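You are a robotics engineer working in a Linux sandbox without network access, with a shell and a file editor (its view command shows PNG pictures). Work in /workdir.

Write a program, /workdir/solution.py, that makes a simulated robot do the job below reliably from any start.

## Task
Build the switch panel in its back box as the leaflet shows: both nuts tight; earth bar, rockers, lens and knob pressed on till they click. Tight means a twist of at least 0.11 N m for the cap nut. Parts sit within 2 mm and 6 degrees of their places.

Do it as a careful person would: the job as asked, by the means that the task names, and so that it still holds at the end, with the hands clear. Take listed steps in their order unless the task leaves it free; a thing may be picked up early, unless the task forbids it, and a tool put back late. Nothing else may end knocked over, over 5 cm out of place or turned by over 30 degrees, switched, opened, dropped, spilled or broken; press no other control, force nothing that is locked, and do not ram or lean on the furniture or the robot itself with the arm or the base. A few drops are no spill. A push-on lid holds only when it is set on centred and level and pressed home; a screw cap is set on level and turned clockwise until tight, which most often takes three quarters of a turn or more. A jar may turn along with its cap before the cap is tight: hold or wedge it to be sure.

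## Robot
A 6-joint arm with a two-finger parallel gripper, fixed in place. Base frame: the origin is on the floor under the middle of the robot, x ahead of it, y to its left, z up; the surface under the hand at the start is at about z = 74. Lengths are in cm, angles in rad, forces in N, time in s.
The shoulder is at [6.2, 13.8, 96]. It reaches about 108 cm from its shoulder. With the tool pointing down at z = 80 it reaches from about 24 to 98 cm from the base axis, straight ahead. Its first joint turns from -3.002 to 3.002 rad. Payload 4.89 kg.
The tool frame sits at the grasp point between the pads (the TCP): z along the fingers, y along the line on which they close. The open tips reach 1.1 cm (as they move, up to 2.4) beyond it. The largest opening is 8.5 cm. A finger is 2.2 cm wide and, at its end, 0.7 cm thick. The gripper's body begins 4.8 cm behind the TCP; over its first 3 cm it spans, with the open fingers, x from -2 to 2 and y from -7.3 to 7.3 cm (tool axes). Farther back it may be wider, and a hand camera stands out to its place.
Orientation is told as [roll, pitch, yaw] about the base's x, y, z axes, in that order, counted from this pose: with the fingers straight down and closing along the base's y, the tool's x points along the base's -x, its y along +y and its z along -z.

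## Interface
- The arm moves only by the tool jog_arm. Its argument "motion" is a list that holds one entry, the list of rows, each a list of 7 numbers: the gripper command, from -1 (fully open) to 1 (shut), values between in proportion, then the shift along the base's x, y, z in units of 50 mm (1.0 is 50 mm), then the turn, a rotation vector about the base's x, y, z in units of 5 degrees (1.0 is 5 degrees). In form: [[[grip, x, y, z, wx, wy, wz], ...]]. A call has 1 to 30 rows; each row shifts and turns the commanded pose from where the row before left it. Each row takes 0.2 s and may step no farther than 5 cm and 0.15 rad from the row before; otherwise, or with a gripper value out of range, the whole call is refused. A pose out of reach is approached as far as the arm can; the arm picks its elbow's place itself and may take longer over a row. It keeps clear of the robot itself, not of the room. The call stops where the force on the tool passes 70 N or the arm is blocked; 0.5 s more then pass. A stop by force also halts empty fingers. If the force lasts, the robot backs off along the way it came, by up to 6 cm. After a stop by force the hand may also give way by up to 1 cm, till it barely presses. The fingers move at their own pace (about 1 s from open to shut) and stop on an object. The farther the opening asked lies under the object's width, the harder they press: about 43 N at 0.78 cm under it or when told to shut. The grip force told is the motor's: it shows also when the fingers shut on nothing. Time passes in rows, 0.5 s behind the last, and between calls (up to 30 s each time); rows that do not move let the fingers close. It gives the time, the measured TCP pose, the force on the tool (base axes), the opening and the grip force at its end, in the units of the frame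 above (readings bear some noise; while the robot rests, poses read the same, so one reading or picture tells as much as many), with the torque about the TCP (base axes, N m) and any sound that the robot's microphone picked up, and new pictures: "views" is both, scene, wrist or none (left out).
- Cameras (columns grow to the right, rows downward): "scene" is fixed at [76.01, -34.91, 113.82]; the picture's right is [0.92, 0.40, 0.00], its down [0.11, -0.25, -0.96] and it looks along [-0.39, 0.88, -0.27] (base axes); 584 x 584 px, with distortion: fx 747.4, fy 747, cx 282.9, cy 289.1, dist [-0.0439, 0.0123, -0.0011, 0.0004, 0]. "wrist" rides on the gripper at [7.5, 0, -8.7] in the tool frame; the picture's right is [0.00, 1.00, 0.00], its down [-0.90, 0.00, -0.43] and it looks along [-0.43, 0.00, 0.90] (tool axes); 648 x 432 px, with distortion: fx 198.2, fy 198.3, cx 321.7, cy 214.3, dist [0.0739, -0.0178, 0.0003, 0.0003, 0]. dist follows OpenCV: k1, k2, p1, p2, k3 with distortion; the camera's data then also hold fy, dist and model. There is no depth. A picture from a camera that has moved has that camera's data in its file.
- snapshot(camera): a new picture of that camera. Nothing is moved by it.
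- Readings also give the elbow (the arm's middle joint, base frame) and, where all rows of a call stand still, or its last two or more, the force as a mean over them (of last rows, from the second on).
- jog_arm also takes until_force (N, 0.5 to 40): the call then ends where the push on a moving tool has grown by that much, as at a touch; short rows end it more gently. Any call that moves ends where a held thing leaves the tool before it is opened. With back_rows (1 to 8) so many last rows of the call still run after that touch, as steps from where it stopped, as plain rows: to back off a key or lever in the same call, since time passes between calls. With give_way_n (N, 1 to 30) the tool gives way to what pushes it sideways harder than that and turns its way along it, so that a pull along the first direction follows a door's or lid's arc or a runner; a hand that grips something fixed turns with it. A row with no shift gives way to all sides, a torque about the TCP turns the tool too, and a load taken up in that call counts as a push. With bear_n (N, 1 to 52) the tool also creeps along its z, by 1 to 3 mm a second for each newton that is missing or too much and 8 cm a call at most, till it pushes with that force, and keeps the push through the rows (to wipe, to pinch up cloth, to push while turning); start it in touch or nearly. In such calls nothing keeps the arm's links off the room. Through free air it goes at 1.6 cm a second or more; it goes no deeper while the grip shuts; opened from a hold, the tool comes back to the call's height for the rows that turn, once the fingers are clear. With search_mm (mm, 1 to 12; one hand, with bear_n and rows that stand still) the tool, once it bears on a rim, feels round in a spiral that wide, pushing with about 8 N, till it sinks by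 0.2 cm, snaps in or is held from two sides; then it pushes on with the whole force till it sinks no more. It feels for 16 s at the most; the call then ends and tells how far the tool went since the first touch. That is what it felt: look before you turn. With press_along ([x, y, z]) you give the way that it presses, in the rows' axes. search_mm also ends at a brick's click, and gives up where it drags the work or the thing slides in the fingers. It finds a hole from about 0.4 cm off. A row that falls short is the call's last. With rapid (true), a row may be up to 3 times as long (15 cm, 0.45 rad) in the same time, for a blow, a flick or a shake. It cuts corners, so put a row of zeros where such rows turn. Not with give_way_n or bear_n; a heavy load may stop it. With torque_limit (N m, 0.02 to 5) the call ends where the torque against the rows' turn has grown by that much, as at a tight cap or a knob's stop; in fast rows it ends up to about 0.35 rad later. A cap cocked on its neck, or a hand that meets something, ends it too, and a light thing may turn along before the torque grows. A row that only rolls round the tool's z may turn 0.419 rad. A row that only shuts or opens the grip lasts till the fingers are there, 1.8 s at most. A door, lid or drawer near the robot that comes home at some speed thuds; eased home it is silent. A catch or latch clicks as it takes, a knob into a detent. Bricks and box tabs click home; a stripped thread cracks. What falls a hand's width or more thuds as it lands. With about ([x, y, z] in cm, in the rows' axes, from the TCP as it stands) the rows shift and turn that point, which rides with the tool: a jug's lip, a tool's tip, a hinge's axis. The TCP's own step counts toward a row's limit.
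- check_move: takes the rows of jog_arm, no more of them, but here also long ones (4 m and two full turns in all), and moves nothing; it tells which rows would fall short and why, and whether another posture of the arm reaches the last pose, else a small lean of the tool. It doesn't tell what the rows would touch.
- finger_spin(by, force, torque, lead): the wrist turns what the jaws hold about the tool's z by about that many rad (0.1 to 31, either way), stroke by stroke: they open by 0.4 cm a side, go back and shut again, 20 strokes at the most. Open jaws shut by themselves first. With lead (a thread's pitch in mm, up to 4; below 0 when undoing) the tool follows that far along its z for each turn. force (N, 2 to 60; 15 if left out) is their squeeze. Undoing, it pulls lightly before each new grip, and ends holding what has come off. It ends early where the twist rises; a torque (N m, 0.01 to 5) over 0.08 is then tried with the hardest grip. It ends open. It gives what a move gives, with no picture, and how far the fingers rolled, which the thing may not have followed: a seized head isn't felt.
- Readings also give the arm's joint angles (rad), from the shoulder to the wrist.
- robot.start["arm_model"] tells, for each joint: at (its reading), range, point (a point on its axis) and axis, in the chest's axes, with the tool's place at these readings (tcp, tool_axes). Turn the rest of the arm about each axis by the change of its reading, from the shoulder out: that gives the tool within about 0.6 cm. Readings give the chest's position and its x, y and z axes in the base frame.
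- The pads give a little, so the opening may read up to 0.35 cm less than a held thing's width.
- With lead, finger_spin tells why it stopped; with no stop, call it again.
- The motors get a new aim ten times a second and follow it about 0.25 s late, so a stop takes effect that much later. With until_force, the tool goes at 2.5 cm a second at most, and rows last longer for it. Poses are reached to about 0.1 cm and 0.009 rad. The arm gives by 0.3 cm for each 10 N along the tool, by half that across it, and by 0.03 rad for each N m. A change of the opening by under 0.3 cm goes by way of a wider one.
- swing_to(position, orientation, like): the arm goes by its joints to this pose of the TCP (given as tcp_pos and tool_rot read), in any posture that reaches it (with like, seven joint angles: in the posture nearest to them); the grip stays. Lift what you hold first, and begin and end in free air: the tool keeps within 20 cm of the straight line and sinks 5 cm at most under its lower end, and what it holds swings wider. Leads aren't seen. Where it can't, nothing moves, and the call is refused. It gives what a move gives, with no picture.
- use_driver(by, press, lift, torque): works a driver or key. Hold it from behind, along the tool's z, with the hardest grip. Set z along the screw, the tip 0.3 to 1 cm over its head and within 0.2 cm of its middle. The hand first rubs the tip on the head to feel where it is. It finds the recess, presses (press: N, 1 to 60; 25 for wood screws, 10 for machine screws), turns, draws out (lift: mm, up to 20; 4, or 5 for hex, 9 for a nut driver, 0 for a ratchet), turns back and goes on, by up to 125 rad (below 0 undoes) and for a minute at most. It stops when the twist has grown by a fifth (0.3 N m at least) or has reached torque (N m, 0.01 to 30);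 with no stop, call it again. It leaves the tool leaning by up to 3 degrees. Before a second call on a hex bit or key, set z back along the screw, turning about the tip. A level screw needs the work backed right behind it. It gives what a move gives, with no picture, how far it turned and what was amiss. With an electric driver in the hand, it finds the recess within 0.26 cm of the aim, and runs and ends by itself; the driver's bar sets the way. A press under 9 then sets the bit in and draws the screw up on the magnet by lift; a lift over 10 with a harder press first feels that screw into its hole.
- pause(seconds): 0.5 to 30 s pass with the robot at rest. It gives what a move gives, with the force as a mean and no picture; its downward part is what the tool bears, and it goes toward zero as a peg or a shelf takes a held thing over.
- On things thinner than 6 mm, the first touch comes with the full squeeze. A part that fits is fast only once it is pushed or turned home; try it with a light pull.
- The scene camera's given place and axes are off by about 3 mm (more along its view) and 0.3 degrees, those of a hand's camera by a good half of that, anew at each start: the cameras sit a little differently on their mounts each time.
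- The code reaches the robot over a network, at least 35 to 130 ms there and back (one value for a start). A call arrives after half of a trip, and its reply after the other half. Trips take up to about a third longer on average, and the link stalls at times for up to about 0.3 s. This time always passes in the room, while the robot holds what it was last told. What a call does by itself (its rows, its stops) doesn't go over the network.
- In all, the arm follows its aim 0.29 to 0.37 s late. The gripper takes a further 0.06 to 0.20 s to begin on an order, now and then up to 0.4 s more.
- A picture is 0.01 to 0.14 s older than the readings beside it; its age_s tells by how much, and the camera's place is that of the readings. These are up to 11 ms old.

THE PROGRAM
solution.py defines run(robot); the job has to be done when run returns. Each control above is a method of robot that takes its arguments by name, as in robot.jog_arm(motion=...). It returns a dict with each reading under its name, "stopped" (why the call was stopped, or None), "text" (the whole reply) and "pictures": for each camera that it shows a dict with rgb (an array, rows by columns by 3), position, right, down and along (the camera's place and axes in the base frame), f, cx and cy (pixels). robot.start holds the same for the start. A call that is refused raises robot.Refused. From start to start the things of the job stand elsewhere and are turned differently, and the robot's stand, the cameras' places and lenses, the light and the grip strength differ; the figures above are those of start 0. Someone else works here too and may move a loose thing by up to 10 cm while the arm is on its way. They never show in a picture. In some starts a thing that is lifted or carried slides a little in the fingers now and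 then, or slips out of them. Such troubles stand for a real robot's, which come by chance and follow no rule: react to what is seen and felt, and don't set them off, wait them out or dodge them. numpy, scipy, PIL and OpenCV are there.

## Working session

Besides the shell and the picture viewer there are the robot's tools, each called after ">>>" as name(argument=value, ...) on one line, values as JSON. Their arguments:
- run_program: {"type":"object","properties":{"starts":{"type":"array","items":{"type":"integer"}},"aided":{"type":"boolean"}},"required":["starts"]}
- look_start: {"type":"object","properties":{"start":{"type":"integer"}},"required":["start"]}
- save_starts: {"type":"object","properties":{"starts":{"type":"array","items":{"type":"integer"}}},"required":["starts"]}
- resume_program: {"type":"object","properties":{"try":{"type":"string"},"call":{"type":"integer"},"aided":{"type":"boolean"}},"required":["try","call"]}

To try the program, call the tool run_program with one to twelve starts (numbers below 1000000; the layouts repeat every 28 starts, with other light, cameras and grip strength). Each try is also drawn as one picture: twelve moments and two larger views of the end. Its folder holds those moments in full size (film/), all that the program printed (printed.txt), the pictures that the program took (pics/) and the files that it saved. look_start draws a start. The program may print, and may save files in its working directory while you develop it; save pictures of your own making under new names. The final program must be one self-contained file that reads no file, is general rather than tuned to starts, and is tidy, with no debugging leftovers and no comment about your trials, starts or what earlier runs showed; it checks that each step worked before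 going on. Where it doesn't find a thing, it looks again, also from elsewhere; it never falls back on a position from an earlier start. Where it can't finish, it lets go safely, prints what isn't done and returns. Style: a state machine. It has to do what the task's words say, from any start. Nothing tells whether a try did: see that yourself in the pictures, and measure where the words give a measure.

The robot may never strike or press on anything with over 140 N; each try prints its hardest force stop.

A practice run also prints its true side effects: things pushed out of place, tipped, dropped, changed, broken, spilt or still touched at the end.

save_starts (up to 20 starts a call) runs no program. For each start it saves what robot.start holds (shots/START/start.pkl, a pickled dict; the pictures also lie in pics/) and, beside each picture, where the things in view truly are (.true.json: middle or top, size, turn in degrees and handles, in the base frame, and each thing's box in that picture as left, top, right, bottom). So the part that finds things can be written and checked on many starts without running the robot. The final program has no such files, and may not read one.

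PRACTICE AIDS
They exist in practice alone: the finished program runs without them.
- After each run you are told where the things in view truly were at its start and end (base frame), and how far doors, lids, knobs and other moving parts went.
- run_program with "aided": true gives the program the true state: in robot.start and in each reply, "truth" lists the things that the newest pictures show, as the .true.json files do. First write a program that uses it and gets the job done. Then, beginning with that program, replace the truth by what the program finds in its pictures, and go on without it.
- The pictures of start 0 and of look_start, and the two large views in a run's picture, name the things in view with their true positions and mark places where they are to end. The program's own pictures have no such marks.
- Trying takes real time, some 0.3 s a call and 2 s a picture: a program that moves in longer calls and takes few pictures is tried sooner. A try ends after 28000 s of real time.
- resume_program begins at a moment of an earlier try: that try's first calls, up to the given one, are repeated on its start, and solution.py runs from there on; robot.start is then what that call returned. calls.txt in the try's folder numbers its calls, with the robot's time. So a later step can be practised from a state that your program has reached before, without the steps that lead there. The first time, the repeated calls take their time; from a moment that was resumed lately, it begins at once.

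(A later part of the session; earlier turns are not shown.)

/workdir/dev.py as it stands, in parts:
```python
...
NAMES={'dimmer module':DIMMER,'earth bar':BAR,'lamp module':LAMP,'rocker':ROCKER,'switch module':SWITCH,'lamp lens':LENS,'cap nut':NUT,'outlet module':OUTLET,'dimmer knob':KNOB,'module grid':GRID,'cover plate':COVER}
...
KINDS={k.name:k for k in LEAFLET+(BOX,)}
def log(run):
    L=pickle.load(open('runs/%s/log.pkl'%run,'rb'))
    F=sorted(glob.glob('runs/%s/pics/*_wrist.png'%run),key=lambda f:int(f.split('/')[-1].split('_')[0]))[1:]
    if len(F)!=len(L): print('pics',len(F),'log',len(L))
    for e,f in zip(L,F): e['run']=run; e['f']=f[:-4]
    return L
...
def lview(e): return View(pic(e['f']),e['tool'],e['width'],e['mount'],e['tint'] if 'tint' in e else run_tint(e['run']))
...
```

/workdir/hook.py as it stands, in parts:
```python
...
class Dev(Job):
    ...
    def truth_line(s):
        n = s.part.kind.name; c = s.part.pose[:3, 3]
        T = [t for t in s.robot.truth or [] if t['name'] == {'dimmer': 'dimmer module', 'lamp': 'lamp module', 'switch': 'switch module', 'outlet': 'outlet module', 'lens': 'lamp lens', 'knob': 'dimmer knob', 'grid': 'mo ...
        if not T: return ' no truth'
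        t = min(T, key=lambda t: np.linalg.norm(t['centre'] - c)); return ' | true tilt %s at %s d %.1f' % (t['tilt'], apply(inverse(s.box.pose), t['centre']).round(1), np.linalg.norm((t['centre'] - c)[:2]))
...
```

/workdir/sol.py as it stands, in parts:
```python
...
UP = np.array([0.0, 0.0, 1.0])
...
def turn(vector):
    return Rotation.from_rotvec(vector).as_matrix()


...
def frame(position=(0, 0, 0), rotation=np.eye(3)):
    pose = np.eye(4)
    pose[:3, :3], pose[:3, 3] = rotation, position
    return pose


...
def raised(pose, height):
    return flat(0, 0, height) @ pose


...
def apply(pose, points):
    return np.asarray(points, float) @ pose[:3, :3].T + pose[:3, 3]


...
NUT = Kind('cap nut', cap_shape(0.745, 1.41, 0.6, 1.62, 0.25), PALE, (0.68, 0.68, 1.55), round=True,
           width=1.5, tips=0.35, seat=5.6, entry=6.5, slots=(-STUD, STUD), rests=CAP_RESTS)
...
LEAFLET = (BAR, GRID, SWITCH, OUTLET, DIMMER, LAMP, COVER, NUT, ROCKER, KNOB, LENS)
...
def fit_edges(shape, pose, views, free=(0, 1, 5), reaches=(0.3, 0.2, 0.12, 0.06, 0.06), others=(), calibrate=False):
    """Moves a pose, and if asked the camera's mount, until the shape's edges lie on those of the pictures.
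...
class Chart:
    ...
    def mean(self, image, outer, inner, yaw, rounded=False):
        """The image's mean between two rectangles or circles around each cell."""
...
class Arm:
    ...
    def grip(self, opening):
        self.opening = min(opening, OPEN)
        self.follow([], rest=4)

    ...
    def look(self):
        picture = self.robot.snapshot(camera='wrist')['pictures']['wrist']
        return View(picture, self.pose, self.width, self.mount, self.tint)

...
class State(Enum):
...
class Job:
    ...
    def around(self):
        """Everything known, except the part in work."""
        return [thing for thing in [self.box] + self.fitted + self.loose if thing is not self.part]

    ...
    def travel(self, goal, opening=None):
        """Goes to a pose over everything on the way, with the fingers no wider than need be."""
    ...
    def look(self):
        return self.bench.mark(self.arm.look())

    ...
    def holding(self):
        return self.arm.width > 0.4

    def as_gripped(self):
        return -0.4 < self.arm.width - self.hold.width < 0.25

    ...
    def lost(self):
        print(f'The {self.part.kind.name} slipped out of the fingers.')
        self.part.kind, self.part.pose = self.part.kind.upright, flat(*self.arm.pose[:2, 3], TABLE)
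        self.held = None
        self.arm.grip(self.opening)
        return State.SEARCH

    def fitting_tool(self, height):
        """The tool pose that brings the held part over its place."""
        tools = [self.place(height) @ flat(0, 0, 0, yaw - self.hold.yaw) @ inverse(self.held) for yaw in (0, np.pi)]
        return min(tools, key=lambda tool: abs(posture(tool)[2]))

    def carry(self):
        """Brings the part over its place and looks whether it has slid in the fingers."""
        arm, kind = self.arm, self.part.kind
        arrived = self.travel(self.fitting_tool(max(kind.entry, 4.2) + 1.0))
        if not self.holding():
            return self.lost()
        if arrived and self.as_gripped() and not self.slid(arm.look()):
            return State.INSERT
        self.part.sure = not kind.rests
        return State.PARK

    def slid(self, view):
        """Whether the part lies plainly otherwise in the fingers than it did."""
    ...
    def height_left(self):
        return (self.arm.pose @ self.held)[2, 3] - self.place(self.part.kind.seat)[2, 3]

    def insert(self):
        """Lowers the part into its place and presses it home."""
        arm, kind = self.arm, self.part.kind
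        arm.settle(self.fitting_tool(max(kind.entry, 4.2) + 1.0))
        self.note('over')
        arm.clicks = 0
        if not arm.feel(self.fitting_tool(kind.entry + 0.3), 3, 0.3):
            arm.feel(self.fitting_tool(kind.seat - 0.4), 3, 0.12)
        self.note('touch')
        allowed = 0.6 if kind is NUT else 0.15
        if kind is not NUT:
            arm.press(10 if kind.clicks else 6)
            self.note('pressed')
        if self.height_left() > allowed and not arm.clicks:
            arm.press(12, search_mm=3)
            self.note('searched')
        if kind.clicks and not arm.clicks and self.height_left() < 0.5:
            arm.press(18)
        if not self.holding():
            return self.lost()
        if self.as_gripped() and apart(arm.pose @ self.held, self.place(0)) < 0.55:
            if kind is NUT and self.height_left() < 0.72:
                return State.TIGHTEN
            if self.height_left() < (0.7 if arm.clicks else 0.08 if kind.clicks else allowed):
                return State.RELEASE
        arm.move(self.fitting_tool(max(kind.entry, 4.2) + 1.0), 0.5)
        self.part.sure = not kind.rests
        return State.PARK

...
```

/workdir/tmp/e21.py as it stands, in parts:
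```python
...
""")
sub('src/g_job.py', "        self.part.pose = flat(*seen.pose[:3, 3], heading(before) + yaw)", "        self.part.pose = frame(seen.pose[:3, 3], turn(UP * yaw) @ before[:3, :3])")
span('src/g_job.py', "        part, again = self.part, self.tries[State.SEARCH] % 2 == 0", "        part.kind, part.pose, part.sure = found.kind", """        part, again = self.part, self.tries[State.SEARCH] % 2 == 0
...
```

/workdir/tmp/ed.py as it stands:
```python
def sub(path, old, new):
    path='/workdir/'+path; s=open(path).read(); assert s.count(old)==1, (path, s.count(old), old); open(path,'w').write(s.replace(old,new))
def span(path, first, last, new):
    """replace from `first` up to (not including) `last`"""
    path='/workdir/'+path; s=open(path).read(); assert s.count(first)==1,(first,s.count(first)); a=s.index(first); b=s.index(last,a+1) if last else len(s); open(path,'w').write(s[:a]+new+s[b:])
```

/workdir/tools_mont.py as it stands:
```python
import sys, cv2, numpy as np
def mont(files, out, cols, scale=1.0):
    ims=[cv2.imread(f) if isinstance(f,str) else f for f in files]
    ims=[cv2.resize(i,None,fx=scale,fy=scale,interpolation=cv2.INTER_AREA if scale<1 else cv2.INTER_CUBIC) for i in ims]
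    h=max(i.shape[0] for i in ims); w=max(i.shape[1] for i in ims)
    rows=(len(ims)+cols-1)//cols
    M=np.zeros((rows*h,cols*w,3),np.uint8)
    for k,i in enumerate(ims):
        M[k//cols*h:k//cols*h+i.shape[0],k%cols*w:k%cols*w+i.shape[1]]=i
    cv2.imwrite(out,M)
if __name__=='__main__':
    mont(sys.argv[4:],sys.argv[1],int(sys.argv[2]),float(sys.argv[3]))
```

```bash
cd /workdir; cat > tmp/sl4.py <<'EOF'
import sys; sys.path.insert(0,'.')
from dev import *
from multiprocessing import Pool
def one(run):
    run=run.split('/')[-1]; L=log(run); out=[]
    for i,e in enumerate(L):
        if e['state']=='carry' and e['held'] is not None:
            k=KINDS[e['part'][0]]; P=e['tool']@e['held']; c=apply(P,(0,0,k.height/2))
            T=[t for t in e['truth'] or [] if NAMES.get(t['name']) is k]
            if not T or k.clicks or k is NUT: continue
            t=min(T,key=lambda t:np.linalg.norm(t['centre']-c)); v=lview(e); dz=(t['centre']-c)[2]
            S=lambda z: fit_edges(k.shape,raised(P,z),[v],(0,1),(0.1,0.06,0.06))[1]
            s0=S(dz)
            out.append((run,e['n'],k.name,dz,s0,[S(dz+h) for h in (-.6,-.4,-.2,.2,.4,.6)]))
    return out
if __name__=='__main__':
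    cv2.setNumThreads(1)
    with Pool(2) as P: R=sum(P.map(one,sys.argv[1:]),[])
    for k in LEAFLET:
        D=np.array([np.array(r[5])-r[4] for r in R if r[2]==k.name])
        if len(D): print(k.name,len(D),'mean',D.mean(0).round(2),'share wrong',(D>0).mean(0).round(2))
    for r in R:
        if r[3]<-.2: print(r[:3],'%.2f %.2f'%r[3:5],np.round(r[5],2))
EOF
time python3 tmp/sl4.py runs/021_* runs/018_*
```

```text
grid 24 mean [-0.34 -0.25 -0.27 -0.32 -0.4  -0.41] share wrong [0. 0. 0. 0. 0. 0.]
switch 73 mean [-0.4  -0.4  -0.11 -0.15 -0.36 -0.46] share wrong [0.   0.01 0.18 0.12 0.   0.  ]
outlet 23 mean [-0.41 -0.37 -0.25 -0.02 -0.34 -0.44] share wrong [0.   0.   0.   0.43 0.04 0.  ]
dimmer 28 mean [-0.39 -0.34 -0.21 -0.13 -0.32 -0.43] share wrong [0.   0.   0.04 0.18 0.   0.  ]
lamp 23 mean [-0.49 -0.43 -0.09 -0.32 -0.42 -0.54] share wrong [0.   0.   0.17 0.04 0.   0.  ]
cover 24 mean [-0.41 -0.25 -0.26 -0.23 -0.36 -0.49] share wrong [0.   0.   0.   0.04 0.   0.  ]
('021_start106', 154, 'dimmer') -0.64 0.73 [0.52 0.56 0.57 0.62 0.46 0.4 ]
('021_start106', 321, 'dimmer') -0.59 0.83 [0.47 0.54 0.81 0.45 0.38 0.33]
('021_start107', 71, 'switch') -0.43 0.84 [0.33 0.51 0.65 0.58 0.31 0.24]
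('021_start108', 152, 'dimmer') -0.27 0.70 [0.24 0.37 0.76 0.81 0.43 0.29]
('021_start109', 166, 'dimmer') -0.48 0.72 [0.35 0.35 0.51 0.44 0.55 0.33]
('018_start44', 216, 'cover') -0.27 0.93 [0.47 0.56 0.56 0.4  0.44 0.32]
('018_start55', 121, 'switch') -0.33 0.70 [0.34 0.26 0.75 0.54 0.46 0.29]
('018_start55', 200, 'dimmer') -0.59 0.94 [0.48 0.48 0.52 0.81 0.48 0.48]
real	0m18.112s
user	0m32.745s
sys	0m0.439s
```

```bash
cd /workdir; grep -v "^ *$" runs/021_start109/printed.txt | grep -A22 -B3 "left the tool" | cut -c1-150; echo; grep -v "^ *$" runs/021_start108/printed.txt | grep -A14 -B3 "crowded" | cut -c1-150; cat tmp/sv.py tmp/show.py
```

```text
   pressed left -0.03 off [-0.02  0.04] F[-1.8, -0.6, 6.4]
   seat [-0.05  0.06] 0.88
[220] t508 cover @[-1.6 10.4] fit 6.6
   [229] stopped in row 30: the held thing left the tool F[-0.1, -0.3, -0.5] w0.01 []
   LOST at [0.1 0.1 8.4] from [-1.7 10.4  0. ]
The cover slipped out of the fingers.
  [230] carry -> SEARCH
   lump None
  [240] search -> CHOOSE
[240] t558 cover @[0.4 6.5] MOVE w0.9 tilt 0.00 2.5
[253] t622 cover @[ -2.4 -10.5] fit 6.6
   held -0.02 0.26 left 2.69 off [ 0.04 -0.06] F[0.0, 1.1, -1.5]
  [265] carry -> PARK
[269] t659 cover @[ -4.2 -12.8] fit 7.4
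   held -0.03 0.31 left 2.68 off [-0.03 -0.08] F[-0.3, 0.4, -0.5]
   over left 2.66 off [-0.03 -0.08] F[-0.6, 0.7, -1.0]
   touch left 1.30 off [ 0.04 -0.04] F[0.0, -0.2, 0.7]
   pressed left 1.29 off [ 0.04 -0.03] F[-1.8, -0.9, 3.9]
   [289] stopped in row 8: it sank and bears again, or is held from two sides F[-0.1, -1.3, 1.7] w5.81 []
   searched left 0.00 off [0.1 0. ] F[-0.1, -1.3, 1.7]
   seat [0.05 0.08] 0.88
[292] t705 cap nut @[ 22.1 -11.2] fit 3.1
   held -0.03 0.62 left 1.95 off [-0.05 -0.13] F[-0.1, 0.2, 1.2]
   over left 1.94 off [-0.03 -0.03] F[-0.1, -1.2, -0.2]
   touch left 0.49 off [-0.03  0.01] F[-0.2, 0.3, 2.0]
   spun 0.00 ['13.003'] left 0.40 off [ 0.08 -0.03] F[0.4, -0.4, -0.3]

   pressed left -0.01 off [-0.11  0.01] F[-0.8, -0.4, 9.6]
   seat [-0.1  -0.08] 0.72
[394] t1192 lens @[25.2 20.7] MOVE w1.8 tilt 0.00 3.4
   crowded 0.20
  [397] approach -> SURVEY
box [42.79 61.13 74.  ] -44.94 mount [-0.08 -0.02 -0.08] [-0.2 -0.   0. ] [('len', 0.53)]
  [411] survey -> CHOOSE
[411] t1236 lens @[25.1 20.7] MOVE w1.8 tilt 0.00 3.4
  [421] grasp -> CHOOSE
   examined 0 0.25 moved 0.1 | true tilt 0 at [25.1 20.7  0.6] d 0.1
[430] t1284 lens @[25.1 20.7] MOVE w1.8 tilt 0.00 3.4
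[442] t1310 lens @[28.  17.8] fit 3.4
   held 0.09 0.90 left 1.84 off [-0.04  0.03] F[-1.8, -0.8, -0.1]
   over left 1.84 off [-0.04  0.03] F[-1.8, -0.8, -0.1]
   [455]  F[-1.3, 0.2, -0.3] w1.77 ['heard: snap']
   touch left -0.15 off [-0.13  0.07] F[-1.3, 0.2, -0.3]
   pressed left -0.17 off [-0.14  0.08] F[-2.2, -2.3, 10.2]
   seat [-0.12  0.08] 0.90
import sys; sys.path.insert(0,'.')
from dev import *
# sv.py half run:a:b ...   crops of the search/examine views
half=int(sys.argv[1]); o=[]
for arg in sys.argv[2:]:
    run,a,b=arg.split(':'); 
    for e in log(run):
        if int(a)<=e['n']<=int(b) and e['part']:
            v=lview(e); k=KINDS[e['part'][0]]; t=true_of(e,k,e['part'][1][:3,3]); c=t['centre'] if t else e['part'][1][:3,3]
            p=v.project(np.array(c)).astype(int).clip(half,np.array([648,432])-half); im=(255*(bgr(v)/255.)**.75).astype(np.uint8)[p[1]-half:p[1]+half,p[0]-half:p[0]+half]
            im=cv2.resize(im,(300,300),interpolation=cv2.INTER_CUBIC); cv2.putText(im,'%s %d %s'%(run[9:],e['n'],e['state']),(2,14),0,.5,(0,255,255),1); o.append(im)
mont(o[:16],'tmp/m.png',4,1)
import sys; sys.path.insert(0,'.')
from dev import *
L=log(sys.argv[1]); o=[]; a,b=int(sys.argv[2]),int(sys.argv[3]); half=int(sys.argv[4]) if len(sys.argv)>4 else 110
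for e in L:
    if a<=e['n']<=b and e['part'] and e['state']!='survey':
        v=lview(e); k=KINDS[e['part'][0]]; p=e['part'][1] if e['held'] is None else v.tool@e['held']
        if e['state'] in('release','check'): p=e['box']@flat(e['slot'],0,k.seat)
        B=inverse(e['box'])@e['tool']
        print(e['n'],e['state'],k.name,tline(e,k,p),'w%.2f'%e['width'],'tool',B[:3,3].round(1),'x',B[:3,0].round(2))
        o+=[crop(v,k,p,half,max(1,170//half),'%d'%e['n'])]
mont(o[:18],'tmp/m.png',6 if half<150 else 4,1)
```

```bash
cd /workdir; cat > tmp/e23.py <<'EOF'
from ed import *
sub('src/g_job.py', "        if arrived and self.as_gripped() and not self.slid(arm.look()):", "        if arrived and self.as_gripped() and (self.tries[State.CARRY] > 3 or not self.slid(arm.look())):")
sub('src/g_job.py', """    def insert(self):
""", '''    def sagged(self):
        """Whether a part that seems to stop short is in fact home, having slid down in the fingers."""
        pose, short, view = self.arm.pose @ self.held, self.height_left(), self.arm.look()
        held, home = (fit_edges(self.part.kind.shape, raised(pose, -drop), [view], (0, 1), (0.1, 0.06, 0.06), self.around())[1]
                      for drop in (0, short))
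        self.note('sagged %.2f %.2f' % (held, home))
        return short < 0.8 and home > max(held, 0.45)

    def insert(self):
''')
sub('src/g_job.py', """            if self.height_left() < (0.7 if arm.clicks else 0.08 if kind.clicks else allowed):
                return State.RELEASE
""", """            if self.height_left() < (0.7 if arm.clicks else 0.08 if kind.clicks else allowed):
                return State.RELEASE
            if kind is not NUT and not kind.clicks and self.sagged():
                return State.RELEASE
""")
EOF
cd tmp && python3 e23.py && cd .. && ./build.sh && cat > tmp/dropper3.py <<'EOF'

class Trial(Dev):
    todo = None
    def carry(s):
        if s.todo is None:
            s.rng = np.random.default_rng(int(s.overview.image.sum())); w = np.array([.8, 1, 1, 1, .8, .8, .8, 1, .3, .3, .3, .3, .3, .3, .3])
            s.todo = list(1 + s.rng.choice(15, 2, replace=False, p=w / w.sum()))
        step = 16 - len(s.steps)
        if step in s.todo:
            s.todo.remove(step); arm = s.arm; kind = s.part.kind
            goal = s.fitting_tool(max(kind.entry, 4.2) + 1.0); back = arm.aim[:3, 3] - goal[:3, 3]; back[2] = 0
            d = s.rng.uniform(0, 6); off = back / np.linalg.norm(back) * d
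            yaw = s.rng.uniform(-.1, .1) * d; low = 7.5 if step < 2 else 7.1 + (step > 5) * 1.0
            goal = frame(goal[:3, 3] + off + UP * max(0, min(d, 1) * (low - max(kind.entry, 4.2) - 1.0)), turn(UP * yaw) @ goal[:3, :3])
            if s.travel(goal) and s.holding():
                print('DROP', kind.name, 'd %.1f' % d); arm.grip(s.hold.width + 1.5)
            return s.lost()
        return super().carry()
    def note(s, word):
        if word.startswith('lump'): print('   ' + word + s.truth_line()); return
        super().note(word)
EOF
cat sol.py hook.py tmp/dropper3.py > solution.py; python3 -c "import solution"
```

```text
(no output)
```

>>> run_program(starts=[110,111,112,113,114,115,116,117,118,119,120,121], aided=true)

```text
start 110: the program ran to its end; ended at 1477 s after 506 calls; force stops 3, the hardest at 76 N; side effects: sp switch1 on the floor; picture: runs/022_start110/film.png
truly, at the start (base frame, cm): module grid middle [59.7, -4.1, 74.4], turned 97.0 degrees; lamp module middle [80.2, 10.3, 76.1], turned -85.0 degrees; switch module middle [72.9, 23.8, 75.7], turned 93.0 degrees; switch module middle [80.1, 27.5, 75.7], turned 8.0 degrees; switch module middle [59.5, 17.7, 75.7], turned -62.0 degrees; dimmer module middle [75.5, 16.9, 76.2], turned 43.0 degrees; outlet module middle [85.7, 18.5, 75.7], turned 114.0 degrees; cover plate middle [84.2, -6.6, 74.4], turned -91.0 degrees; earth bar middle [61.2, -28.3, 74.7], turned 136.0 degrees; cap nut middle [68.1, -30.2, 74.8], turned -99.0 degrees; cap nut middle [62.2, -42.2, 74.8], turned 151.0 degrees; rocker middle [67.8, -35.2, 74.7], turned -169.0 degrees; rocker middle [72.1, -25.6, 74.7], turned -129.0 degrees; rocker middle [67.3, -40.6, 74.7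], turned -19.0 degrees; lamp lens middle [67.6, -1.3, 74.6], turned 131.0 degrees; dimmer knob middle [82.9, -21.0, 74.7], turned 46.0 degrees
truly, at the end (base frame, cm): module grid middle [73.6, -7.1, 78.8], turned 90.0 degrees; lamp module middle [80.2, 10.3, 76.1], turned -85.0 degrees; switch module middle [73.6, -3.1, 79.7], turned -90.0 degrees; switch module middle [59.5, 17.7, 75.7], turned -62.0 degrees; dimmer module middle [75.5, 16.9, 76.2], turned 43.0 degrees; outlet module middle [85.7, 18.5, 75.7], turned 114.0 degrees; cover plate middle [84.2, -6.6, 74.4], turned -91.0 degrees; earth bar middle [74.0, -7.1, 75.9], turned 90.0 degrees; cap nut middle [68.1, -30.2, 74.8], turned -99.0 degrees; cap nut middle [62.2, -42.2, 74.8], turned 151.0 degrees; rocker middle [67.8, -35.2, 74.7], turned -169.0 degrees; rocker middle [72.1, -25.6, 74.7], turned -129.0 degrees; rocker middle [67.3, -40.6, 74.7], turned -19.0 degrees; lamp lens middle [63.9, 3.2, 74.6], turned -120.0 degrees; dimmer knob middle [82.9, -21.0, 74.7], turned 46.0 degrees; back box middle [73.7, -7.1, 77.8], turned -90.0 degrees
er, lamp, cover, cap nut, cap nut, rocker, rocker, rocker, knob, lens.
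                                                                                                                                                                                                                                                                                                                                                                                                                                                                                                                                                                                                                                                                                                                                                                                                                                                                                                                                                                                                                                                                                                                                                                                                                                                                                                                                                                                                                                                                                                                                                                                                                                                                                                                                                                                                                                                                                                                                                                                                                                                                                                                                                                                                                                                                                                                                                                                                                                                                                                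
calls 506 real 2061 cpu 190

start 111: the program ran to its end; ended at 1576 s after 556 calls; force stops 0; side effects: none; picture: runs/022_start111/film.png
truly, at the start (base frame, cm): module grid middle [44.3, 60.5, 74.4], turned -45.0 degrees; lamp module middle [33.1, 85.8, 76.1], turned -112.0 degrees; switch module middle [30.0, 76.7, 75.7], turned -159.0 degrees; switch module middle [17.8, 86.9, 75.7], turned -27.0 degrees; switch module middle [23.0, 80.5, 75.7], turned 136.0 degrees; dimmer module middle [27.4, 69.4, 76.2], turned -83.0 degrees; outlet module middle [42.9, 85.1, 75.7], turned 53.0 degrees; cover plate middle [58.6, 72.6, 74.4], turned -45.0 degrees; earth bar middle [67.8, 37.4, 74.7], turned 73.0 degrees; cap nut middle [35.4, 58.3, 74.8], turned 88.0 degrees; cap nut middle [70.9, 62.8, 74.8], turned -147.0 degrees; rocker middle [62.7, 56.5, 74.7], turned 128.0 degrees; rocker middle [60.0, 41.7, 74.7], turned -150.0 degrees; rocker middle [72.0, 49.2, 74.7], turned 90.0 degrees; lamp lens middle [59.5, 53.0, 74.6], turned -114.0 degrees; dimmer knob middle [75.9, 59.2, 74.7], turned -46.0 degrees
truly, at the end (base frame, cm): module grid middle [49.8, 68.3, 78.4], turned -45.0 degrees; lamp module middle [45.2, 72.9, 78.8], turned -45.0 degrees; switch module middle [48.9, 69.2, 78.4], turned -45.0 degrees; switch module middle [50.7, 67.3, 78.4], turned 135.0 degrees; switch module middle [47.1, 71.1, 78.4], turned 135.0 degrees; dimmer module middle [52.6, 65.5, 78.9], turned -45.0 degrees; outlet module middle [54.4, 63.7, 78.4], turned -45.0 degrees; cover plate middle [49.8, 68.3, 79.2], turned -45.0 degrees; cap nut middle [56.6, 61.5, 80.4], turned -85.0 degrees; cap nut middle [43.1, 75.1, 80.4], turned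 -57.0 degrees; rocker middle [50.7, 67.3, 80.4], turned -45.0 degrees; rocker middle [47.1, 71.1, 80.4], turned -45.0 degrees; rocker middle [48.9, 69.2, 80.4], turned 135.0 degrees; lamp lens middle [45.2, 72.9, 80.8], turned -9.0 degrees; dimmer knob middle [52.6, 65.5, 80.9], turned -121.0 degrees; back box middle [49.8, 68.3, 77.4], turned -45.0 degrees
 [554] choose -> WITHDRAW
  [556] withdraw -> DONE
The panel is built.
                                                                                                                                                                                                                                                                                                                                                                                                                                                                                                                                                                                                                                                                                                                                                                                                                                                                                                                                                                                                                                                                                                                                                                                                                                                                                                                                                                                                                                                                                                                                                                                                                                                                                                                                                                                                                                                                                                                                                                                                                                                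                                                                                                                                                                                                                                                                                                                                                                                                                                                
calls 556 real 2163 cpu 170

start 112: the program ran to its end; ended at 1502 s after 530 calls; force stops 0; side effects: none; picture: runs/022_start112/film.png
truly, at the start (base frame, cm): module grid middle [31.2, 56.4, 74.4], turned -48.0 degrees; lamp module middle [21.1, 73.5, 76.1], turned 133.0 degrees; switch module middle [14.1, 67.8, 75.7], turned -123.0 degrees; switch module middle [16.5, 79.2, 75.7], turned -48.0 degrees; switch module middle [26.0, 51.3, 75.7], turned 67.0 degrees; dimmer module middle [30.4, 96.9, 76.2], turned -171.0 degrees; outlet module middle [25.4, 80.5, 75.7], turned -34.0 degrees; cover plate middle [45.8, 72.8, 74.4], turned -42.0 degrees; earth bar middle [66.7, 46.8, 74.7], turned -99.0 degrees; cap nut middle [59.4, 41.1, 74.8], turned 54.0 degrees; cap nut middle [49.1, 51.7, 74.8], turned 91.0 degrees; rocker middle [41.7, 38.5, 74.7], turned 76.0 degrees; rocker middle [55.9, 46.6, 74.7], turned -49.0 degrees; rocker middle [43.8, 45.2, 74.7], turned -1.0 degrees; lamp lens middle [54.6, 56.1, 74.6], turned 163.0 degrees; dimmer knob middle [64.3, 53.3, 74.7], turned 70.0 degrees
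truly, at the end (base frame, cm): module grid middle [39.2, 64.7, 78.4], turned -45.0 degrees; lamp module middle [34.7, 69.4, 78.8], turned 135.0 degrees; switch module middle [38.3, 65.7, 78.4], turned -45.0 degrees; switch module middle [36.5, 67.5, 78.4], turned -45.0 degrees; switch module middle [40.2, 63.8, 78.4], turned 135.0 degrees; dimmer module middle [42.0, 62.0, 78.9], turned -45.0 degrees; outlet module middle [43.8, 60.1, 78.4], turned -45.0 degrees; cover plate middle [39.3, 64.7, 79.2], turned -45.0 degrees; cap nut middle [46.0, 57.9, 80.4], turned -44.0 degrees; cap nut middle [32.5, 71.5, 80.4], turned -137.0 degrees; rocker middle [36.5, 67.5, 80.4], turned 135.0 degrees; rocker middle [40.2, 63.8, 80.4], turned -45.0 degrees; rocker middle [38.3, 65.7, 80.5], turned 136.0 degrees; lamp lens middle [34.7, 69.4, 80.8], turned -93.0 degrees; dimmer knob middle [42.0, 62.0, 80.9], turned 174.0 degrees; back box middle [39.3, 64.7, 77.4], turned -45.0 degrees
 [528] choose -> WITHDRAW
  [530] withdraw -> DONE
The panel is built.
                                                                                                                                                                                                                                                                                                                                                                                                                                                                                                                                                                                                                                                                                                                                                                                                                                                                                                                                                                                                                                                                                                                                                                                                                                                                                                                                                                                       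                                                                                                                                                                                                                                                                                                                                                                                                                                                                                                                                                                                                                                                                                                                                                                                                                                                                                                                                                                                                                                                                                                         
calls 530 real 2127 cpu 194

start 113: the program ran to its end; ended at 1705 s after 575 calls; force stops 0; side effects: none; picture: runs/022_start113/film.png
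truly, at the start (base frame, cm): module grid middle [28.1, 50.2, 74.4], turned -63.0 degrees; lamp module middle [8.0, 64.8, 76.1], turned 73.0 degrees; switch module middle [26.9, 86.6, 75.7], turned -93.0 degrees; switch module middle [10.0, 79.3, 75.7], turned 141.0 degrees; switch module middle [5.2, 72.3, 75.7], turned -96.0 degrees; dimmer module middle [18.9, 75.4, 76.2], turned -44.0 degrees; outlet module middle [19.4, 67.8, 75.7], turned -38.0 degrees; cover plate middle [37.7, 72.5, 74.4], turned -38.0 degrees; earth bar middle [53.7, 42.8, 74.7], turned -112.0 degrees; cap nut middle [41.7, 33.4, 74.8], turned 122.0 degrees; cap nut middle [57.1, 37.2, 74.8], turned 107.0 degrees; rocker middle [45.4, 36.8, 74.7], turned 60.0 degrees; rocker middle [52.2, 51.0, 74.7], turned 65.0 degrees; rocker middle [47.5, 48.3, 74.7], turned -77.0 degrees; lamp lens middle [60.4, 50.3, 74.6], turned 75.0 degrees; dimmer knob middle [48.3, 58.7, 74.7], turned -119.0 degrees
truly, at the end (base frame, cm): module grid middle [35.7, 61.2, 78.4], turned -45.0 degrees; lamp module middle [31.1, 65.8, 78.8], turned 135.0 degrees; switch module middle [36.7, 60.2, 78.4], turned -45.0 degrees; switch module middle [33.0, 63.9, 78.4], turned 135.0 degrees; switch module middle [34.8, 62.1, 78.4], turned -45.0 degrees; dimmer module middle [38.5, 58.4, 78.9], turned -45.0 degrees; outlet module middle [40.3, 56.6, 78.4], turned -45.0 degrees; cover plate middle [35.7, 61.2, 79.2], turned -45.0 degrees; cap nut middle [28.9, 67.9, 80.4], turned -177.0 degrees; cap nut middle [42.5, 54.4, 80.4], turned 7.0 degrees; rocker middle [36.7, 60.2, 80.4], turned 135.0 degrees; rocker middle [33.0, 63.9, 80.4], turned 135.0 degrees; rocker middle [34.8, 62.1, 80.4], turned -45.0 degrees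; lamp lens middle [31.1, 65.8, 80.8], turned -180.0 degrees; dimmer knob middle [38.5, 58.4, 80.9], turned -30.0 degrees; back box middle [35.7, 61.2, 77.4], turned -45.0 degrees
 [573] choose -> WITHDRAW
  [575] withdraw -> DONE
The panel is built.
                                                                                                                                                                                                                                                                                                                                                                                                                                                                                                                                                                                                                                                                                                                                                                                                                                                                                                                                                                                                                                                                                                                                                                                                                                                                                                                                                                                                                                                                                                                                                                                                                                                                                                                                                                                                                                                                                                                                                                                                                                                                                                                                                                                                                                     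                                                                                                                                                                                                                                                           
calls 575 real 2357 cpu 272

start 114: the program ran to its end; ended at 1357 s after 441 calls; force stops 0; side effects: none; picture: runs/022_start114/film.png
truly, at the start (base frame, cm): module grid middle [39.5, 47.2, 74.4], turned 143.0 degrees; lamp module middle [23.2, 64.9, 76.1], turned 121.0 degrees; switch module middle [24.2, 57.2, 75.7], turned 2.0 degrees; switch module middle [26.1, 49.9, 75.7], turned 51.0 degrees; switch module middle [37.2, 71.9, 75.7], turned 84.0 degrees; dimmer module middle [31.3, 60.2, 76.2], turned -40.0 degrees; outlet module middle [25.5, 75.7, 75.7], turned -71.0 degrees; cover plate middle [53.9, 65.2, 74.4], turned -46.0 degrees; earth bar middle [68.0, 35.6, 74.7], turned 20.0 degrees; cap nut middle [58.7, 40.7, 74.8], turned 121.0 degrees; cap nut middle [62.6, 45.3, 74.8], turned 26.0 degrees; rocker middle [69.8, 44.2, 74.7], turned -46.0 degrees; rocker middle [52.4, 39.0, 74.7], turned -147.0 degrees; rocker middle [52.1, 31.8, 74.7], turned -168.0 degrees; lamp lens middle [77.2, 40.5, 74.6], turned -49.0 degrees; dimmer knob middle [76.6, 46.1, 74.7], turned -84.0 degrees
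truly, at the end (base frame, cm): module grid middle [46.3, 57.6, 78.4], turned 135.0 degrees; lamp module middle [41.7, 62.2, 78.8], turned 135.0 degrees; switch module middle [45.5, 58.6, 78.4], turned 135.0 degrees; switch module middle [47.3, 56.8, 78.4], turned -45.0 degrees; switch module middle [43.6, 60.4, 78.4], turned 135.0 degrees; dimmer module middle [49.1, 54.9, 78.9], turned 135.0 degrees; outlet module middle [50.9, 53.1, 78.4], turned 136.0 degrees; cover plate middle [46.3, 57.6, 79.2], turned 135.0 degrees; cap nut middle [39.6, 64.4, 80.4], turned -19.0 degrees; cap nut middle [53.2, 50.9, 80.4], turned -68.0 degrees; rocker middle [43.6, 60.4, 80.4], turned 135.0 degrees; rocker middle [45.5, 58.6, 80.4], turned -45.0 degrees; rocker middle [47.3, 56.8, 80.4], turned -45.0 degrees; lamp lens middle [41.7, 62.2, 80.8], turned 70.0 degrees; dimmer knob middle [49.1, 54.9, 80.9], turned -173.0 degrees; back box middle [46.4, 57.6, 77.4], turned -45.0 degrees
 [439] choose -> WITHDRAW
  [441] withdraw -> DONE
The panel is built.
                                                                                                                                                                                                                                                                                                                                                                                                                                                                                                                                                                                                                                                                                                                                                                                                                                                                                                                                                                                                                                                                                                                                                                                                                                                                                                                                                                                        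                                                                                                                                                                                                                                                                                                                                                                                                                                                                                                                                                                                                                                                                                                                                                                                                                                                                                                                                                                                                                                                                                                        
calls 441 real 2011 cpu 172

start 115: the program ran to its end; ended at 1595 s after 534 calls; force stops 0; side effects: none; picture: runs/022_start115/film.png
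truly, at the start (base frame, cm): module grid middle [14.4, 62.0, 74.4], turned -57.0 degrees; lamp module middle [29.6, 81.7, 76.1], turned -27.0 degrees; switch module middle [20.1, 73.1, 75.7], turned 147.0 degrees; switch module middle [11.7, 91.4, 75.7], turned -125.0 degrees; switch module middle [20.2, 81.8, 75.7], turned 107.0 degrees; dimmer module middle [6.0, 78.1, 76.2], turned -20.0 degrees; outlet module middle [10.7, 82.9, 75.7], turned -165.0 degrees; cover plate middle [42.5, 68.7, 74.4], turned -41.0 degrees; earth bar middle [52.4, 53.5, 74.7], turned 17.0 degrees; cap nut middle [28.3, 61.2, 74.8], turned 32.0 degrees; cap nut middle [61.9, 43.7, 74.8], turned 6.0 degrees; rocker middle [45.7, 32.3, 74.7], turned 24.0 degrees; rocker middle [53.9, 45.5, 74.7], turned -147.0 degrees; rocker middle [33.1, 51.2, 74.7], turned 161.0 degrees; lamp lens middle [49.1, 40.7, 74.6], turned -165.0 degrees; dimmer knob middle [55.9, 31.4, 74.7], turned 174.0 degrees
truly, at the end (base frame, cm): module grid middle [35.7, 61.2, 78.4], turned -45.0 degrees; lamp module middle [31.1, 65.8, 78.8], turned -45.0 degrees; switch module middle [34.9, 62.2, 78.4], turned 135.0 degrees; switch module middle [36.6, 60.3, 78.4], turned -45.0 degrees; switch module middle [33.0, 64.0, 78.4], turned 135.0 degrees; dimmer module middle [38.5, 58.5, 78.9], turned -45.0 degrees; outlet module middle [40.4, 56.7, 78.4], turned -45.0 degrees; cover plate middle [35.8, 61.2, 79.2], turned -45.0 degrees; cap nut middle [42.5, 54.4, 80.4], turned -94.0 degrees; cap nut middle [28.9, 68.0, 80.4], turned 90.0 degrees; rocker middle [33.0, 64.0, 80.4], turned 135.0 degrees; rocker middle [34.9, 62.2, 80.4], turned -45.0 degrees; rocker middle [36.6, 60.3, 80.4], turned 135.0 degrees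; lamp lens middle [31.1, 65.8, 80.8], turned -60.0 degrees; dimmer knob middle [38.5, 58.5, 80.9], turned -66.0 degrees; back box middle [35.7, 61.2, 77.4], turned -45.0 degrees
 [532] choose -> WITHDRAW
  [534] withdraw -> DONE
The panel is built.
                                                                                                                                                                                                                                                                                                                                                                                                                                                                                                                                                                                                                                                                                                                                                                                                                                                                                                                                                                                                                                                                                                                                                                                                                                                                                                                                                                                                                                                                                                                                                                                                                                                                                                                                                                                                                                                                                                                                                                                                                                                                                                                                                                                                                                      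                                                                                                                                                                                                                                                          
calls 534 real 2250 cpu 188

start 116: the program ran to its end; ended at 1709 s after 586 calls; force stops 0; side effects: none; picture: runs/022_start116/film.png
truly, at the start (base frame, cm): module grid middle [33.8, 48.3, 74.4], turned -49.0 degrees; lamp module middle [26.0, 86.5, 76.1], turned -83.0 degrees; switch module middle [35.0, 77.2, 75.7], turned -84.0 degrees; switch module middle [21.3, 57.3, 75.7], turned -144.0 degrees; switch module middle [14.1, 67.1, 75.7], turned 26.0 degrees; dimmer module middle [12.9, 78.8, 76.2], turned 2.0 degrees; outlet module middle [5.3, 75.3, 75.7], turned 63.0 degrees; cover plate middle [45.5, 65.7, 74.4], turned -47.0 degrees; earth bar middle [56.6, 51.5, 74.7], turned 145.0 degrees; cap nut middle [49.2, 47.4, 74.8], turned -57.0 degrees; cap nut middle [36.2, 35.7, 74.8], turned -170.0 degrees; rocker middle [21.7, 49.9, 74.7], turned 76.0 degrees; rocker middle [60.0, 38.4, 74.7], turned -162.0 degrees; rocker middle [70.2, 43.1, 74.7], turned 81.0 degrees; lamp lens middle [47.9, 52.4, 74.6], turned 124.0 degrees; dimmer knob middle [67.5, 60.5, 74.7], turned -129.0 degrees
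truly, at the end (base frame, cm): module grid middle [35.7, 61.1, 78.4], turned -45.0 degrees; lamp module middle [31.1, 65.7, 78.8], turned -45.0 degrees; switch module middle [36.6, 60.2, 78.4], turned -45.0 degrees; switch module middle [34.7, 62.1, 78.4], turned -45.0 degrees; switch module middle [32.9, 63.9, 78.4], turned 135.0 degrees; dimmer module middle [38.5, 58.3, 78.9], turned -45.0 degrees; outlet module middle [40.3, 56.5, 78.4], turned 135.0 degrees; cover plate middle [35.7, 61.2, 79.2], turned -45.0 degrees; cap nut middle [28.9, 67.9, 80.4], turned 0.0 degrees; cap nut middle [42.4, 54.4, 80.4], turned 94.0 degrees; rocker middle [32.9, 63.9, 80.4], turned 135.0 degrees; rocker middle [34.7, 62.1, 80.4], turned -45.0 degrees; rocker middle [36.6, 60.2, 80.4], turned 135.0 degrees; lamp lens middle [31.1, 65.7, 80.8], turned -58.0 degrees; dimmer knob middle [38.5, 58.3, 80.9], turned 21.0 degrees; back box middle [35.6, 61.1, 77.4], turned -45.0 degrees
 [584] choose -> WITHDRAW
  [586] withdraw -> DONE
The panel is built.
                                                                                                                                                                                                                                                                                                                                                                                                                                                                                                                                                                                                                                                                                                                                                                                                                                                                                                                                                                                                                                                                                                                                                                                                                                                                                                                                                                                            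                                                                                                                                                                                                                                                                                                                                                                                                                                                                                                                                                                                                                                                                                                                                                                                                                                                                                                                                                                                                                                                                                                    
calls 586 real 2356 cpu 219

start 117: the program ran to its end; ended at 1348 s after 462 calls; force stops 0; side effects: none; picture: runs/022_start117/film.png
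truly, at the start (base frame, cm): module grid middle [42.6, 54.4, 74.4], turned -45.0 degrees; lamp module middle [23.2, 78.7, 76.1], turned 178.0 degrees; switch module middle [27.6, 72.5, 75.7], turned 37.0 degrees; switch module middle [39.8, 95.7, 75.7], turned -30.0 degrees; switch module middle [45.1, 77.9, 75.7], turned 74.0 degrees; dimmer module middle [41.3, 86.1, 76.2], turned -21.0 degrees; outlet module middle [30.7, 64.9, 75.7], turned 140.0 degrees; cover plate middle [57.7, 67.9, 74.4], turned -40.0 degrees; earth bar middle [67.8, 46.3, 74.7], turned 158.0 degrees; cap nut middle [40.8, 44.5, 74.8], turned 14.0 degrees; cap nut middle [59.8, 41.2, 74.8], turned 66.0 degrees; rocker middle [69.7, 30.6, 74.7], turned -19.0 degrees; rocker middle [66.4, 37.8, 74.7], turned 137.0 degrees; rocker middle [83.4, 47.3, 74.7], turned -142.0 degrees; lamp lens middle [62.9, 52.0, 74.6], turned -141.0 degrees; dimmer knob middle [50.4, 35.5, 74.7], turned 38.0 degrees
truly, at the end (base frame, cm): module grid middle [49.9, 61.1, 78.4], turned -45.0 degrees; lamp module middle [45.3, 65.7, 78.8], turned -45.0 degrees; switch module middle [49.0, 62.1, 78.4], turned 135.0 degrees; switch module middle [50.8, 60.2, 78.4], turned 135.0 degrees; switch module middle [47.1, 63.9, 78.4], turned 135.0 degrees; dimmer module middle [52.6, 58.4, 78.9], turned -45.0 degrees; outlet module middle [54.5, 56.5, 78.4], turned -45.0 degrees; cover plate middle [49.9, 61.2, 79.2], turned -45.0 degrees; cap nut middle [43.1, 67.9, 80.4], turned 85.0 degrees; cap nut middle [56.7, 54.4, 80.4], turned -30.0 degrees; rocker middle [49.0, 62.1, 80.4], turned 135.0 degrees; rocker middle [47.1, 63.9, 80.4], turned -45.0 degrees; rocker middle [50.8, 60.2, 80.4], turned 135.0 degrees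; lamp lens middle [45.3, 65.7, 80.8], turned 25.0 degrees; dimmer knob middle [52.6, 58.4, 80.9], turned -36.0 degrees; back box middle [49.9, 61.2, 77.4], turned -45.0 degrees
 [460] choose -> WITHDRAW
  [462] withdraw -> DONE
The panel is built.
                                                                                                                                                                                                                                                                                                                                                                                                                                                                                                                                                                                                                                                                                                                                                                                                                                                                                                                                                                                                                                                                                                                                                                                                                                                                                                                                                                                                                                                                                                                                                                                                                                                                                                                                                                                                                                                                                                                                                                                                                                                                                                                                                                                                                                       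                                                                                                                                                                                                                                                         
calls 462 real 1941 cpu 148

start 118: the program ran to its end; ended at 1804 s after 619 calls; force stops 0; side effects: none; picture: runs/022_start118/film.png
truly, at the start (base frame, cm): module grid middle [41.7, 60.1, 74.4], turned -44.0 degrees; lamp module middle [28.3, 86.5, 76.1], turned 130.0 degrees; switch module middle [32.3, 74.1, 75.7], turned 69.0 degrees; switch module middle [33.2, 58.9, 75.7], turned -28.0 degrees; switch module middle [26.0, 79.5, 75.7], turned -128.0 degrees; dimmer module middle [19.7, 85.4, 76.2], turned 167.0 degrees; outlet module middle [30.9, 94.5, 75.7], turned -84.0 degrees; cover plate middle [54.7, 77.6, 74.4], turned -46.0 degrees; earth bar middle [83.9, 53.7, 74.7], turned 64.0 degrees; cap nut middle [63.0, 42.0, 74.8], turned 17.0 degrees; cap nut middle [60.8, 55.8, 74.8], turned -111.0 degrees; rocker middle [71.4, 58.6, 74.7], turned -99.0 degrees; rocker middle [55.7, 50.5, 74.7], turned 127.0 degrees; rocker middle [52.9, 45.9, 74.7], turned -114.0 degrees; lamp lens middle [75.1, 50.4, 74.6], turned -73.0 degrees; dimmer knob middle [65.8, 37.5, 74.7], turned 55.0 degrees
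truly, at the end (base frame, cm): module grid middle [49.9, 68.2, 78.4], turned -45.0 degrees; lamp module middle [45.2, 72.8, 78.8], turned 135.0 degrees; switch module middle [50.8, 67.3, 78.4], turned -45.0 degrees; switch module middle [48.9, 69.2, 78.4], turned 135.0 degrees; switch module middle [47.1, 71.0, 78.4], turned -45.0 degrees; dimmer module middle [52.6, 65.5, 78.9], turned 135.0 degrees; outlet module middle [54.5, 63.6, 78.4], turned 135.0 degrees; cover plate middle [49.9, 68.2, 79.2], turned -45.0 degrees; cap nut middle [56.6, 61.4, 80.4], turned -95.0 degrees; cap nut middle [43.1, 75.0, 80.4], turned 3.0 degrees; rocker middle [48.9, 69.2, 80.4], turned -45.0 degrees; rocker middle [50.8, 67.3, 80.4], turned -45.0 degrees; rocker middle [47.1, 71.0, 80.4], turned -45.0 degrees; lamp lens middle [45.2, 72.8, 80.8], turned 32.0 degrees; dimmer knob middle [52.6, 65.5, 80.9], turned -6.0 degrees; back box middle [49.8, 68.2, 77.4], turned -45.0 degrees
 [617] choose -> WITHDRAW
  [619] withdraw -> DONE
The panel is built.
                                                                                                                                                                                                                                                                                                                                                                                                                                                                                                                                                                                                                                                                                                                                                                                                                                                                                                                                                                                                                                                                                                                                                                                                                                                                                                                                                                                            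                                                                                                                                                                                                                                                                                                                                                                                                                                                                                                                                                                                                                                                                                                                                                                                                                                                                                                                                                                                                                                                                                                    
calls 619 real 2371 cpu 200

start 119: the program ran to its end; ended at 1065 s after 383 calls; force stops 0; side effects: none; picture: runs/022_start119/film.png
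truly, at the start (base frame, cm): module grid middle [45.0, 56.9, 74.4], turned -42.0 degrees; lamp module middle [45.6, 83.1, 76.1], turned -75.0 degrees; switch module middle [34.2, 75.0, 75.7], turned 157.0 degrees; switch module middle [39.1, 89.8, 75.7], turned -52.0 degrees; switch module middle [25.0, 73.8, 75.7], turned -59.0 degrees; dimmer module middle [29.0, 79.1, 76.2], turned -16.0 degrees; outlet module middle [32.3, 67.5, 75.7], turned -53.0 degrees; cover plate middle [60.3, 71.5, 74.4], turned -46.0 degrees; earth bar middle [77.1, 41.6, 74.7], turned -150.0 degrees; cap nut middle [72.2, 43.6, 74.8], turned 177.0 degrees; cap nut middle [55.1, 42.7, 74.8], turned -61.0 degrees; rocker middle [71.9, 52.5, 74.7], turned 171.0 degrees; rocker middle [70.0, 36.6, 74.7], turned -121.0 degrees; rocker middle [65.6, 49.5, 74.7], turned 76.0 degrees; lamp lens middle [33.8, 56.3, 74.6], turned -81.0 degrees; dimmer knob middle [46.6, 46.3, 74.7], turned 127.0 degrees
truly, at the end (base frame, cm): module grid middle [53.5, 64.7, 78.4], turned -45.0 degrees; lamp module middle [29.4, 101.7, 75.2], turned 173.0 degrees; switch module middle [52.5, 65.7, 78.4], turned -45.0 degrees; switch module middle [54.3, 63.8, 78.4], turned 135.0 degrees; switch module middle [50.7, 67.5, 78.4], turned -45.0 degrees; dimmer module middle [56.2, 62.0, 78.9], turned -45.0 degrees; outlet module middle [58.1, 60.1, 78.4], turned 135.0 degrees; cover plate middle [60.3, 71.5, 74.4], turned -46.0 degrees; cap nut middle [72.2, 43.6, 74.8], turned 177.0 degrees; cap nut middle [55.1, 42.7, 74.8], turned -61.0 degrees; rocker middle [71.9, 52.5, 74.7], turned 171.0 degrees; rocker middle [70.0, 36.6, 74.7], turned -121.0 degrees; rocker middle [65.6, 49.5, 74.7], turned 76.0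 degrees; lamp lens middle [33.8, 56.3, 74.6], turned -81.0 degrees; dimmer knob middle [46.6, 46.3, 74.7], turned 127.0 degrees; back box middle [53.4, 64.7, 77.4], turned -45.0 degrees
ed: lamp, cover, cap nut, cap nut, rocker, rocker, rocker, knob, lens.
                                                                                                                                                                                                                                                                                                                                                                                                                                                                                                                                                                                                                                                                                                                                                                                                                                                                                                                                                                                                                                                                                                                                                                                                                                                                                                                                                                                                                                                                                                                                                                                                                                                                                                                                                                                                                                                                                                                                                                                                                                                                                                                                                                                                                              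                                                                                                                                                                                                                                                                  
calls 383 real 1587 cpu 285

start 120: the program ran to its end; ended at 1014 s after 399 calls; force stops 0; side effects: none; picture: runs/022_start120/film.png
truly, at the start (base frame, cm): module grid middle [42.0, 47.1, 74.4], turned -58.0 degrees; lamp module middle [16.6, 65.9, 76.1], turned -49.0 degrees; switch module middle [31.7, 95.8, 75.7], turned -79.0 degrees; switch module middle [24.7, 73.4, 75.7], turned -33.0 degrees; switch module middle [29.9, 59.1, 75.7], turned 52.0 degrees; dimmer module middle [36.6, 80.8, 76.2], turned -169.0 degrees; outlet module middle [32.0, 87.6, 75.7], turned -127.0 degrees; cover plate middle [49.8, 68.0, 74.4], turned -50.0 degrees; earth bar middle [62.1, 50.3, 74.7], turned 101.0 degrees; cap nut middle [62.0, 60.1, 74.8], turned -175.0 degrees; cap nut middle [67.8, 35.8, 74.8], turned 138.0 degrees; rocker middle [75.7, 42.8, 74.7], turned 139.0 degrees; rocker middle [48.9, 31.4, 74.7], turned 40.0 degrees; rocker middle [63.8, 42.2, 74.7], turned 85.0 degrees; lamp lens middle [54.2, 37.3, 74.6], turned -109.0 degrees; dimmer knob middle [62.2, 31.9, 74.7], turned -122.0 degrees
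truly, at the end (base frame, cm): module grid middle [42.8, 61.2, 78.4], turned -45.0 degrees; lamp module middle [16.6, 65.9, 76.1], turned -49.0 degrees; switch module middle [43.7, 60.3, 78.4], turned -45.0 degrees; switch module middle [41.9, 62.1, 78.4], turned -45.0 degrees; switch module middle [40.1, 64.0, 78.4], turned 135.0 degrees; dimmer module middle [45.6, 58.4, 78.9], turned -45.0 degrees; outlet module middle [47.4, 56.6, 78.4], turned 135.0 degrees; cover plate middle [49.8, 68.0, 74.4], turned -50.0 degrees; cap nut middle [62.0, 60.1, 74.8], turned -175.0 degrees; cap nut middle [67.8, 35.8, 74.8], turned 138.0 degrees; rocker middle [75.7, 42.8, 74.7], turned 139.0 degrees; rocker middle [48.9, 31.4, 74.7], turned 40.0 degrees; rocker middle [63.8, 42.2, 74.7], turned 85.0 degrees; lamp lens middle [54.2, 37.3, 74.6], turned -109.0 degrees; dimmer knob middle [62.2, 31.9, 74.7], turned -122.0 degrees; back box middle [42.8, 61.2, 77.4], turned -45.0 degrees
er, lamp, cover, cap nut, cap nut, rocker, rocker, rocker, knob, lens.
                                                                                                                                                                                                                                                                                                                                                                                                                                                                                                                                                                                                                                                                                                                                                                                                                                                                                                                                                                                                                                                                                                                                                                                                                                                                                                                                                                                       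                                                                                                                                                                                                                                                                                                                                                                                                                                                                                                                                                                                                                                                                                                                                                                                                                                                                                                                                                                                                                                                                                                         
calls 399 real 1433 cpu 187

start 121: the program ran to its end; ended at 1470 s after 492 calls; force stops 0; side effects: none; picture: runs/022_start121/film.png
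truly, at the start (base frame, cm): module grid middle [40.2, 57.1, 74.4], turned -48.0 degrees; lamp module middle [24.1, 73.6, 76.1], turned 75.0 degrees; switch module middle [39.9, 82.1, 75.7], turned -84.0 degrees; switch module middle [29.9, 83.8, 75.7], turned -162.0 degrees; switch module middle [38.1, 93.3, 75.7], turned -100.0 degrees; dimmer module middle [13.9, 75.1, 76.2], turned -1.0 degrees; outlet module middle [26.6, 59.1, 75.7], turned 42.0 degrees; cover plate middle [53.4, 72.5, 74.4], turned -48.0 degrees; earth bar middle [57.9, 48.8, 74.7], turned -22.0 degrees; cap nut middle [77.6, 49.7, 74.8], turned 167.0 degrees; cap nut middle [34.7, 49.6, 74.8], turned -177.0 degrees; rocker middle [69.0, 53.6, 74.7], turned -154.0 degrees; rocker middle [64.3, 51.0, 74.7], turned -50.0 degrees; rocker middle [65.0, 44.5, 74.7], turned 173.0 degrees; lamp lens middle [61.4, 38.8, 74.6], turned 32.0 degrees; dimmer knob middle [60.0, 54.5, 74.7], turned 15.0 degrees
truly, at the end (base frame, cm): module grid middle [46.3, 64.7, 78.4], turned -45.0 degrees; lamp module middle [41.7, 69.3, 78.8], turned 135.0 degrees; switch module middle [47.2, 63.8, 78.4], turned -45.0 degrees; switch module middle [43.5, 67.5, 78.4], turned -45.0 degrees; switch module middle [45.4, 65.7, 78.4], turned -45.0 degrees; dimmer module middle [49.1, 61.9, 78.9], turned 135.0 degrees; outlet module middle [50.9, 60.1, 78.4], turned -45.0 degrees; cover plate middle [46.3, 64.7, 79.2], turned 135.0 degrees; cap nut middle [39.5, 71.6, 80.4], turned -107.0 degrees; cap nut middle [53.1, 57.9, 80.4], turned 72.0 degrees; rocker middle [47.2, 63.8, 80.4], turned -45.0 degrees; rocker middle [45.4, 65.7, 80.4], turned 135.0 degrees; rocker middle [43.5, 67.5, 80.4], turned -45.0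 degrees; lamp lens middle [41.7, 69.3, 80.8], turned 137.0 degrees; dimmer knob middle [49.1, 61.9, 80.9], turned 149.0 degrees; back box middle [46.3, 64.8, 77.4], turned -45.0 degrees
 [490] choose -> WITHDRAW
  [492] withdraw -> DONE
The panel is built.
                                                                                                                                                                                                                                                                                                                                                                                                                                                                                                                                                                                                                                                                                                                                                                                                                                                                                                                                                                                                                                                                                                                                                                                                                                                                                                                                                                                                                                                                                                                                                                                                                                                                                                                                                                                                                                                                                                                                                                                                                                                                                                                                                                                                                              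                                                                                                                                                                                                                                                                  
calls 492 real 2083 cpu 199
```

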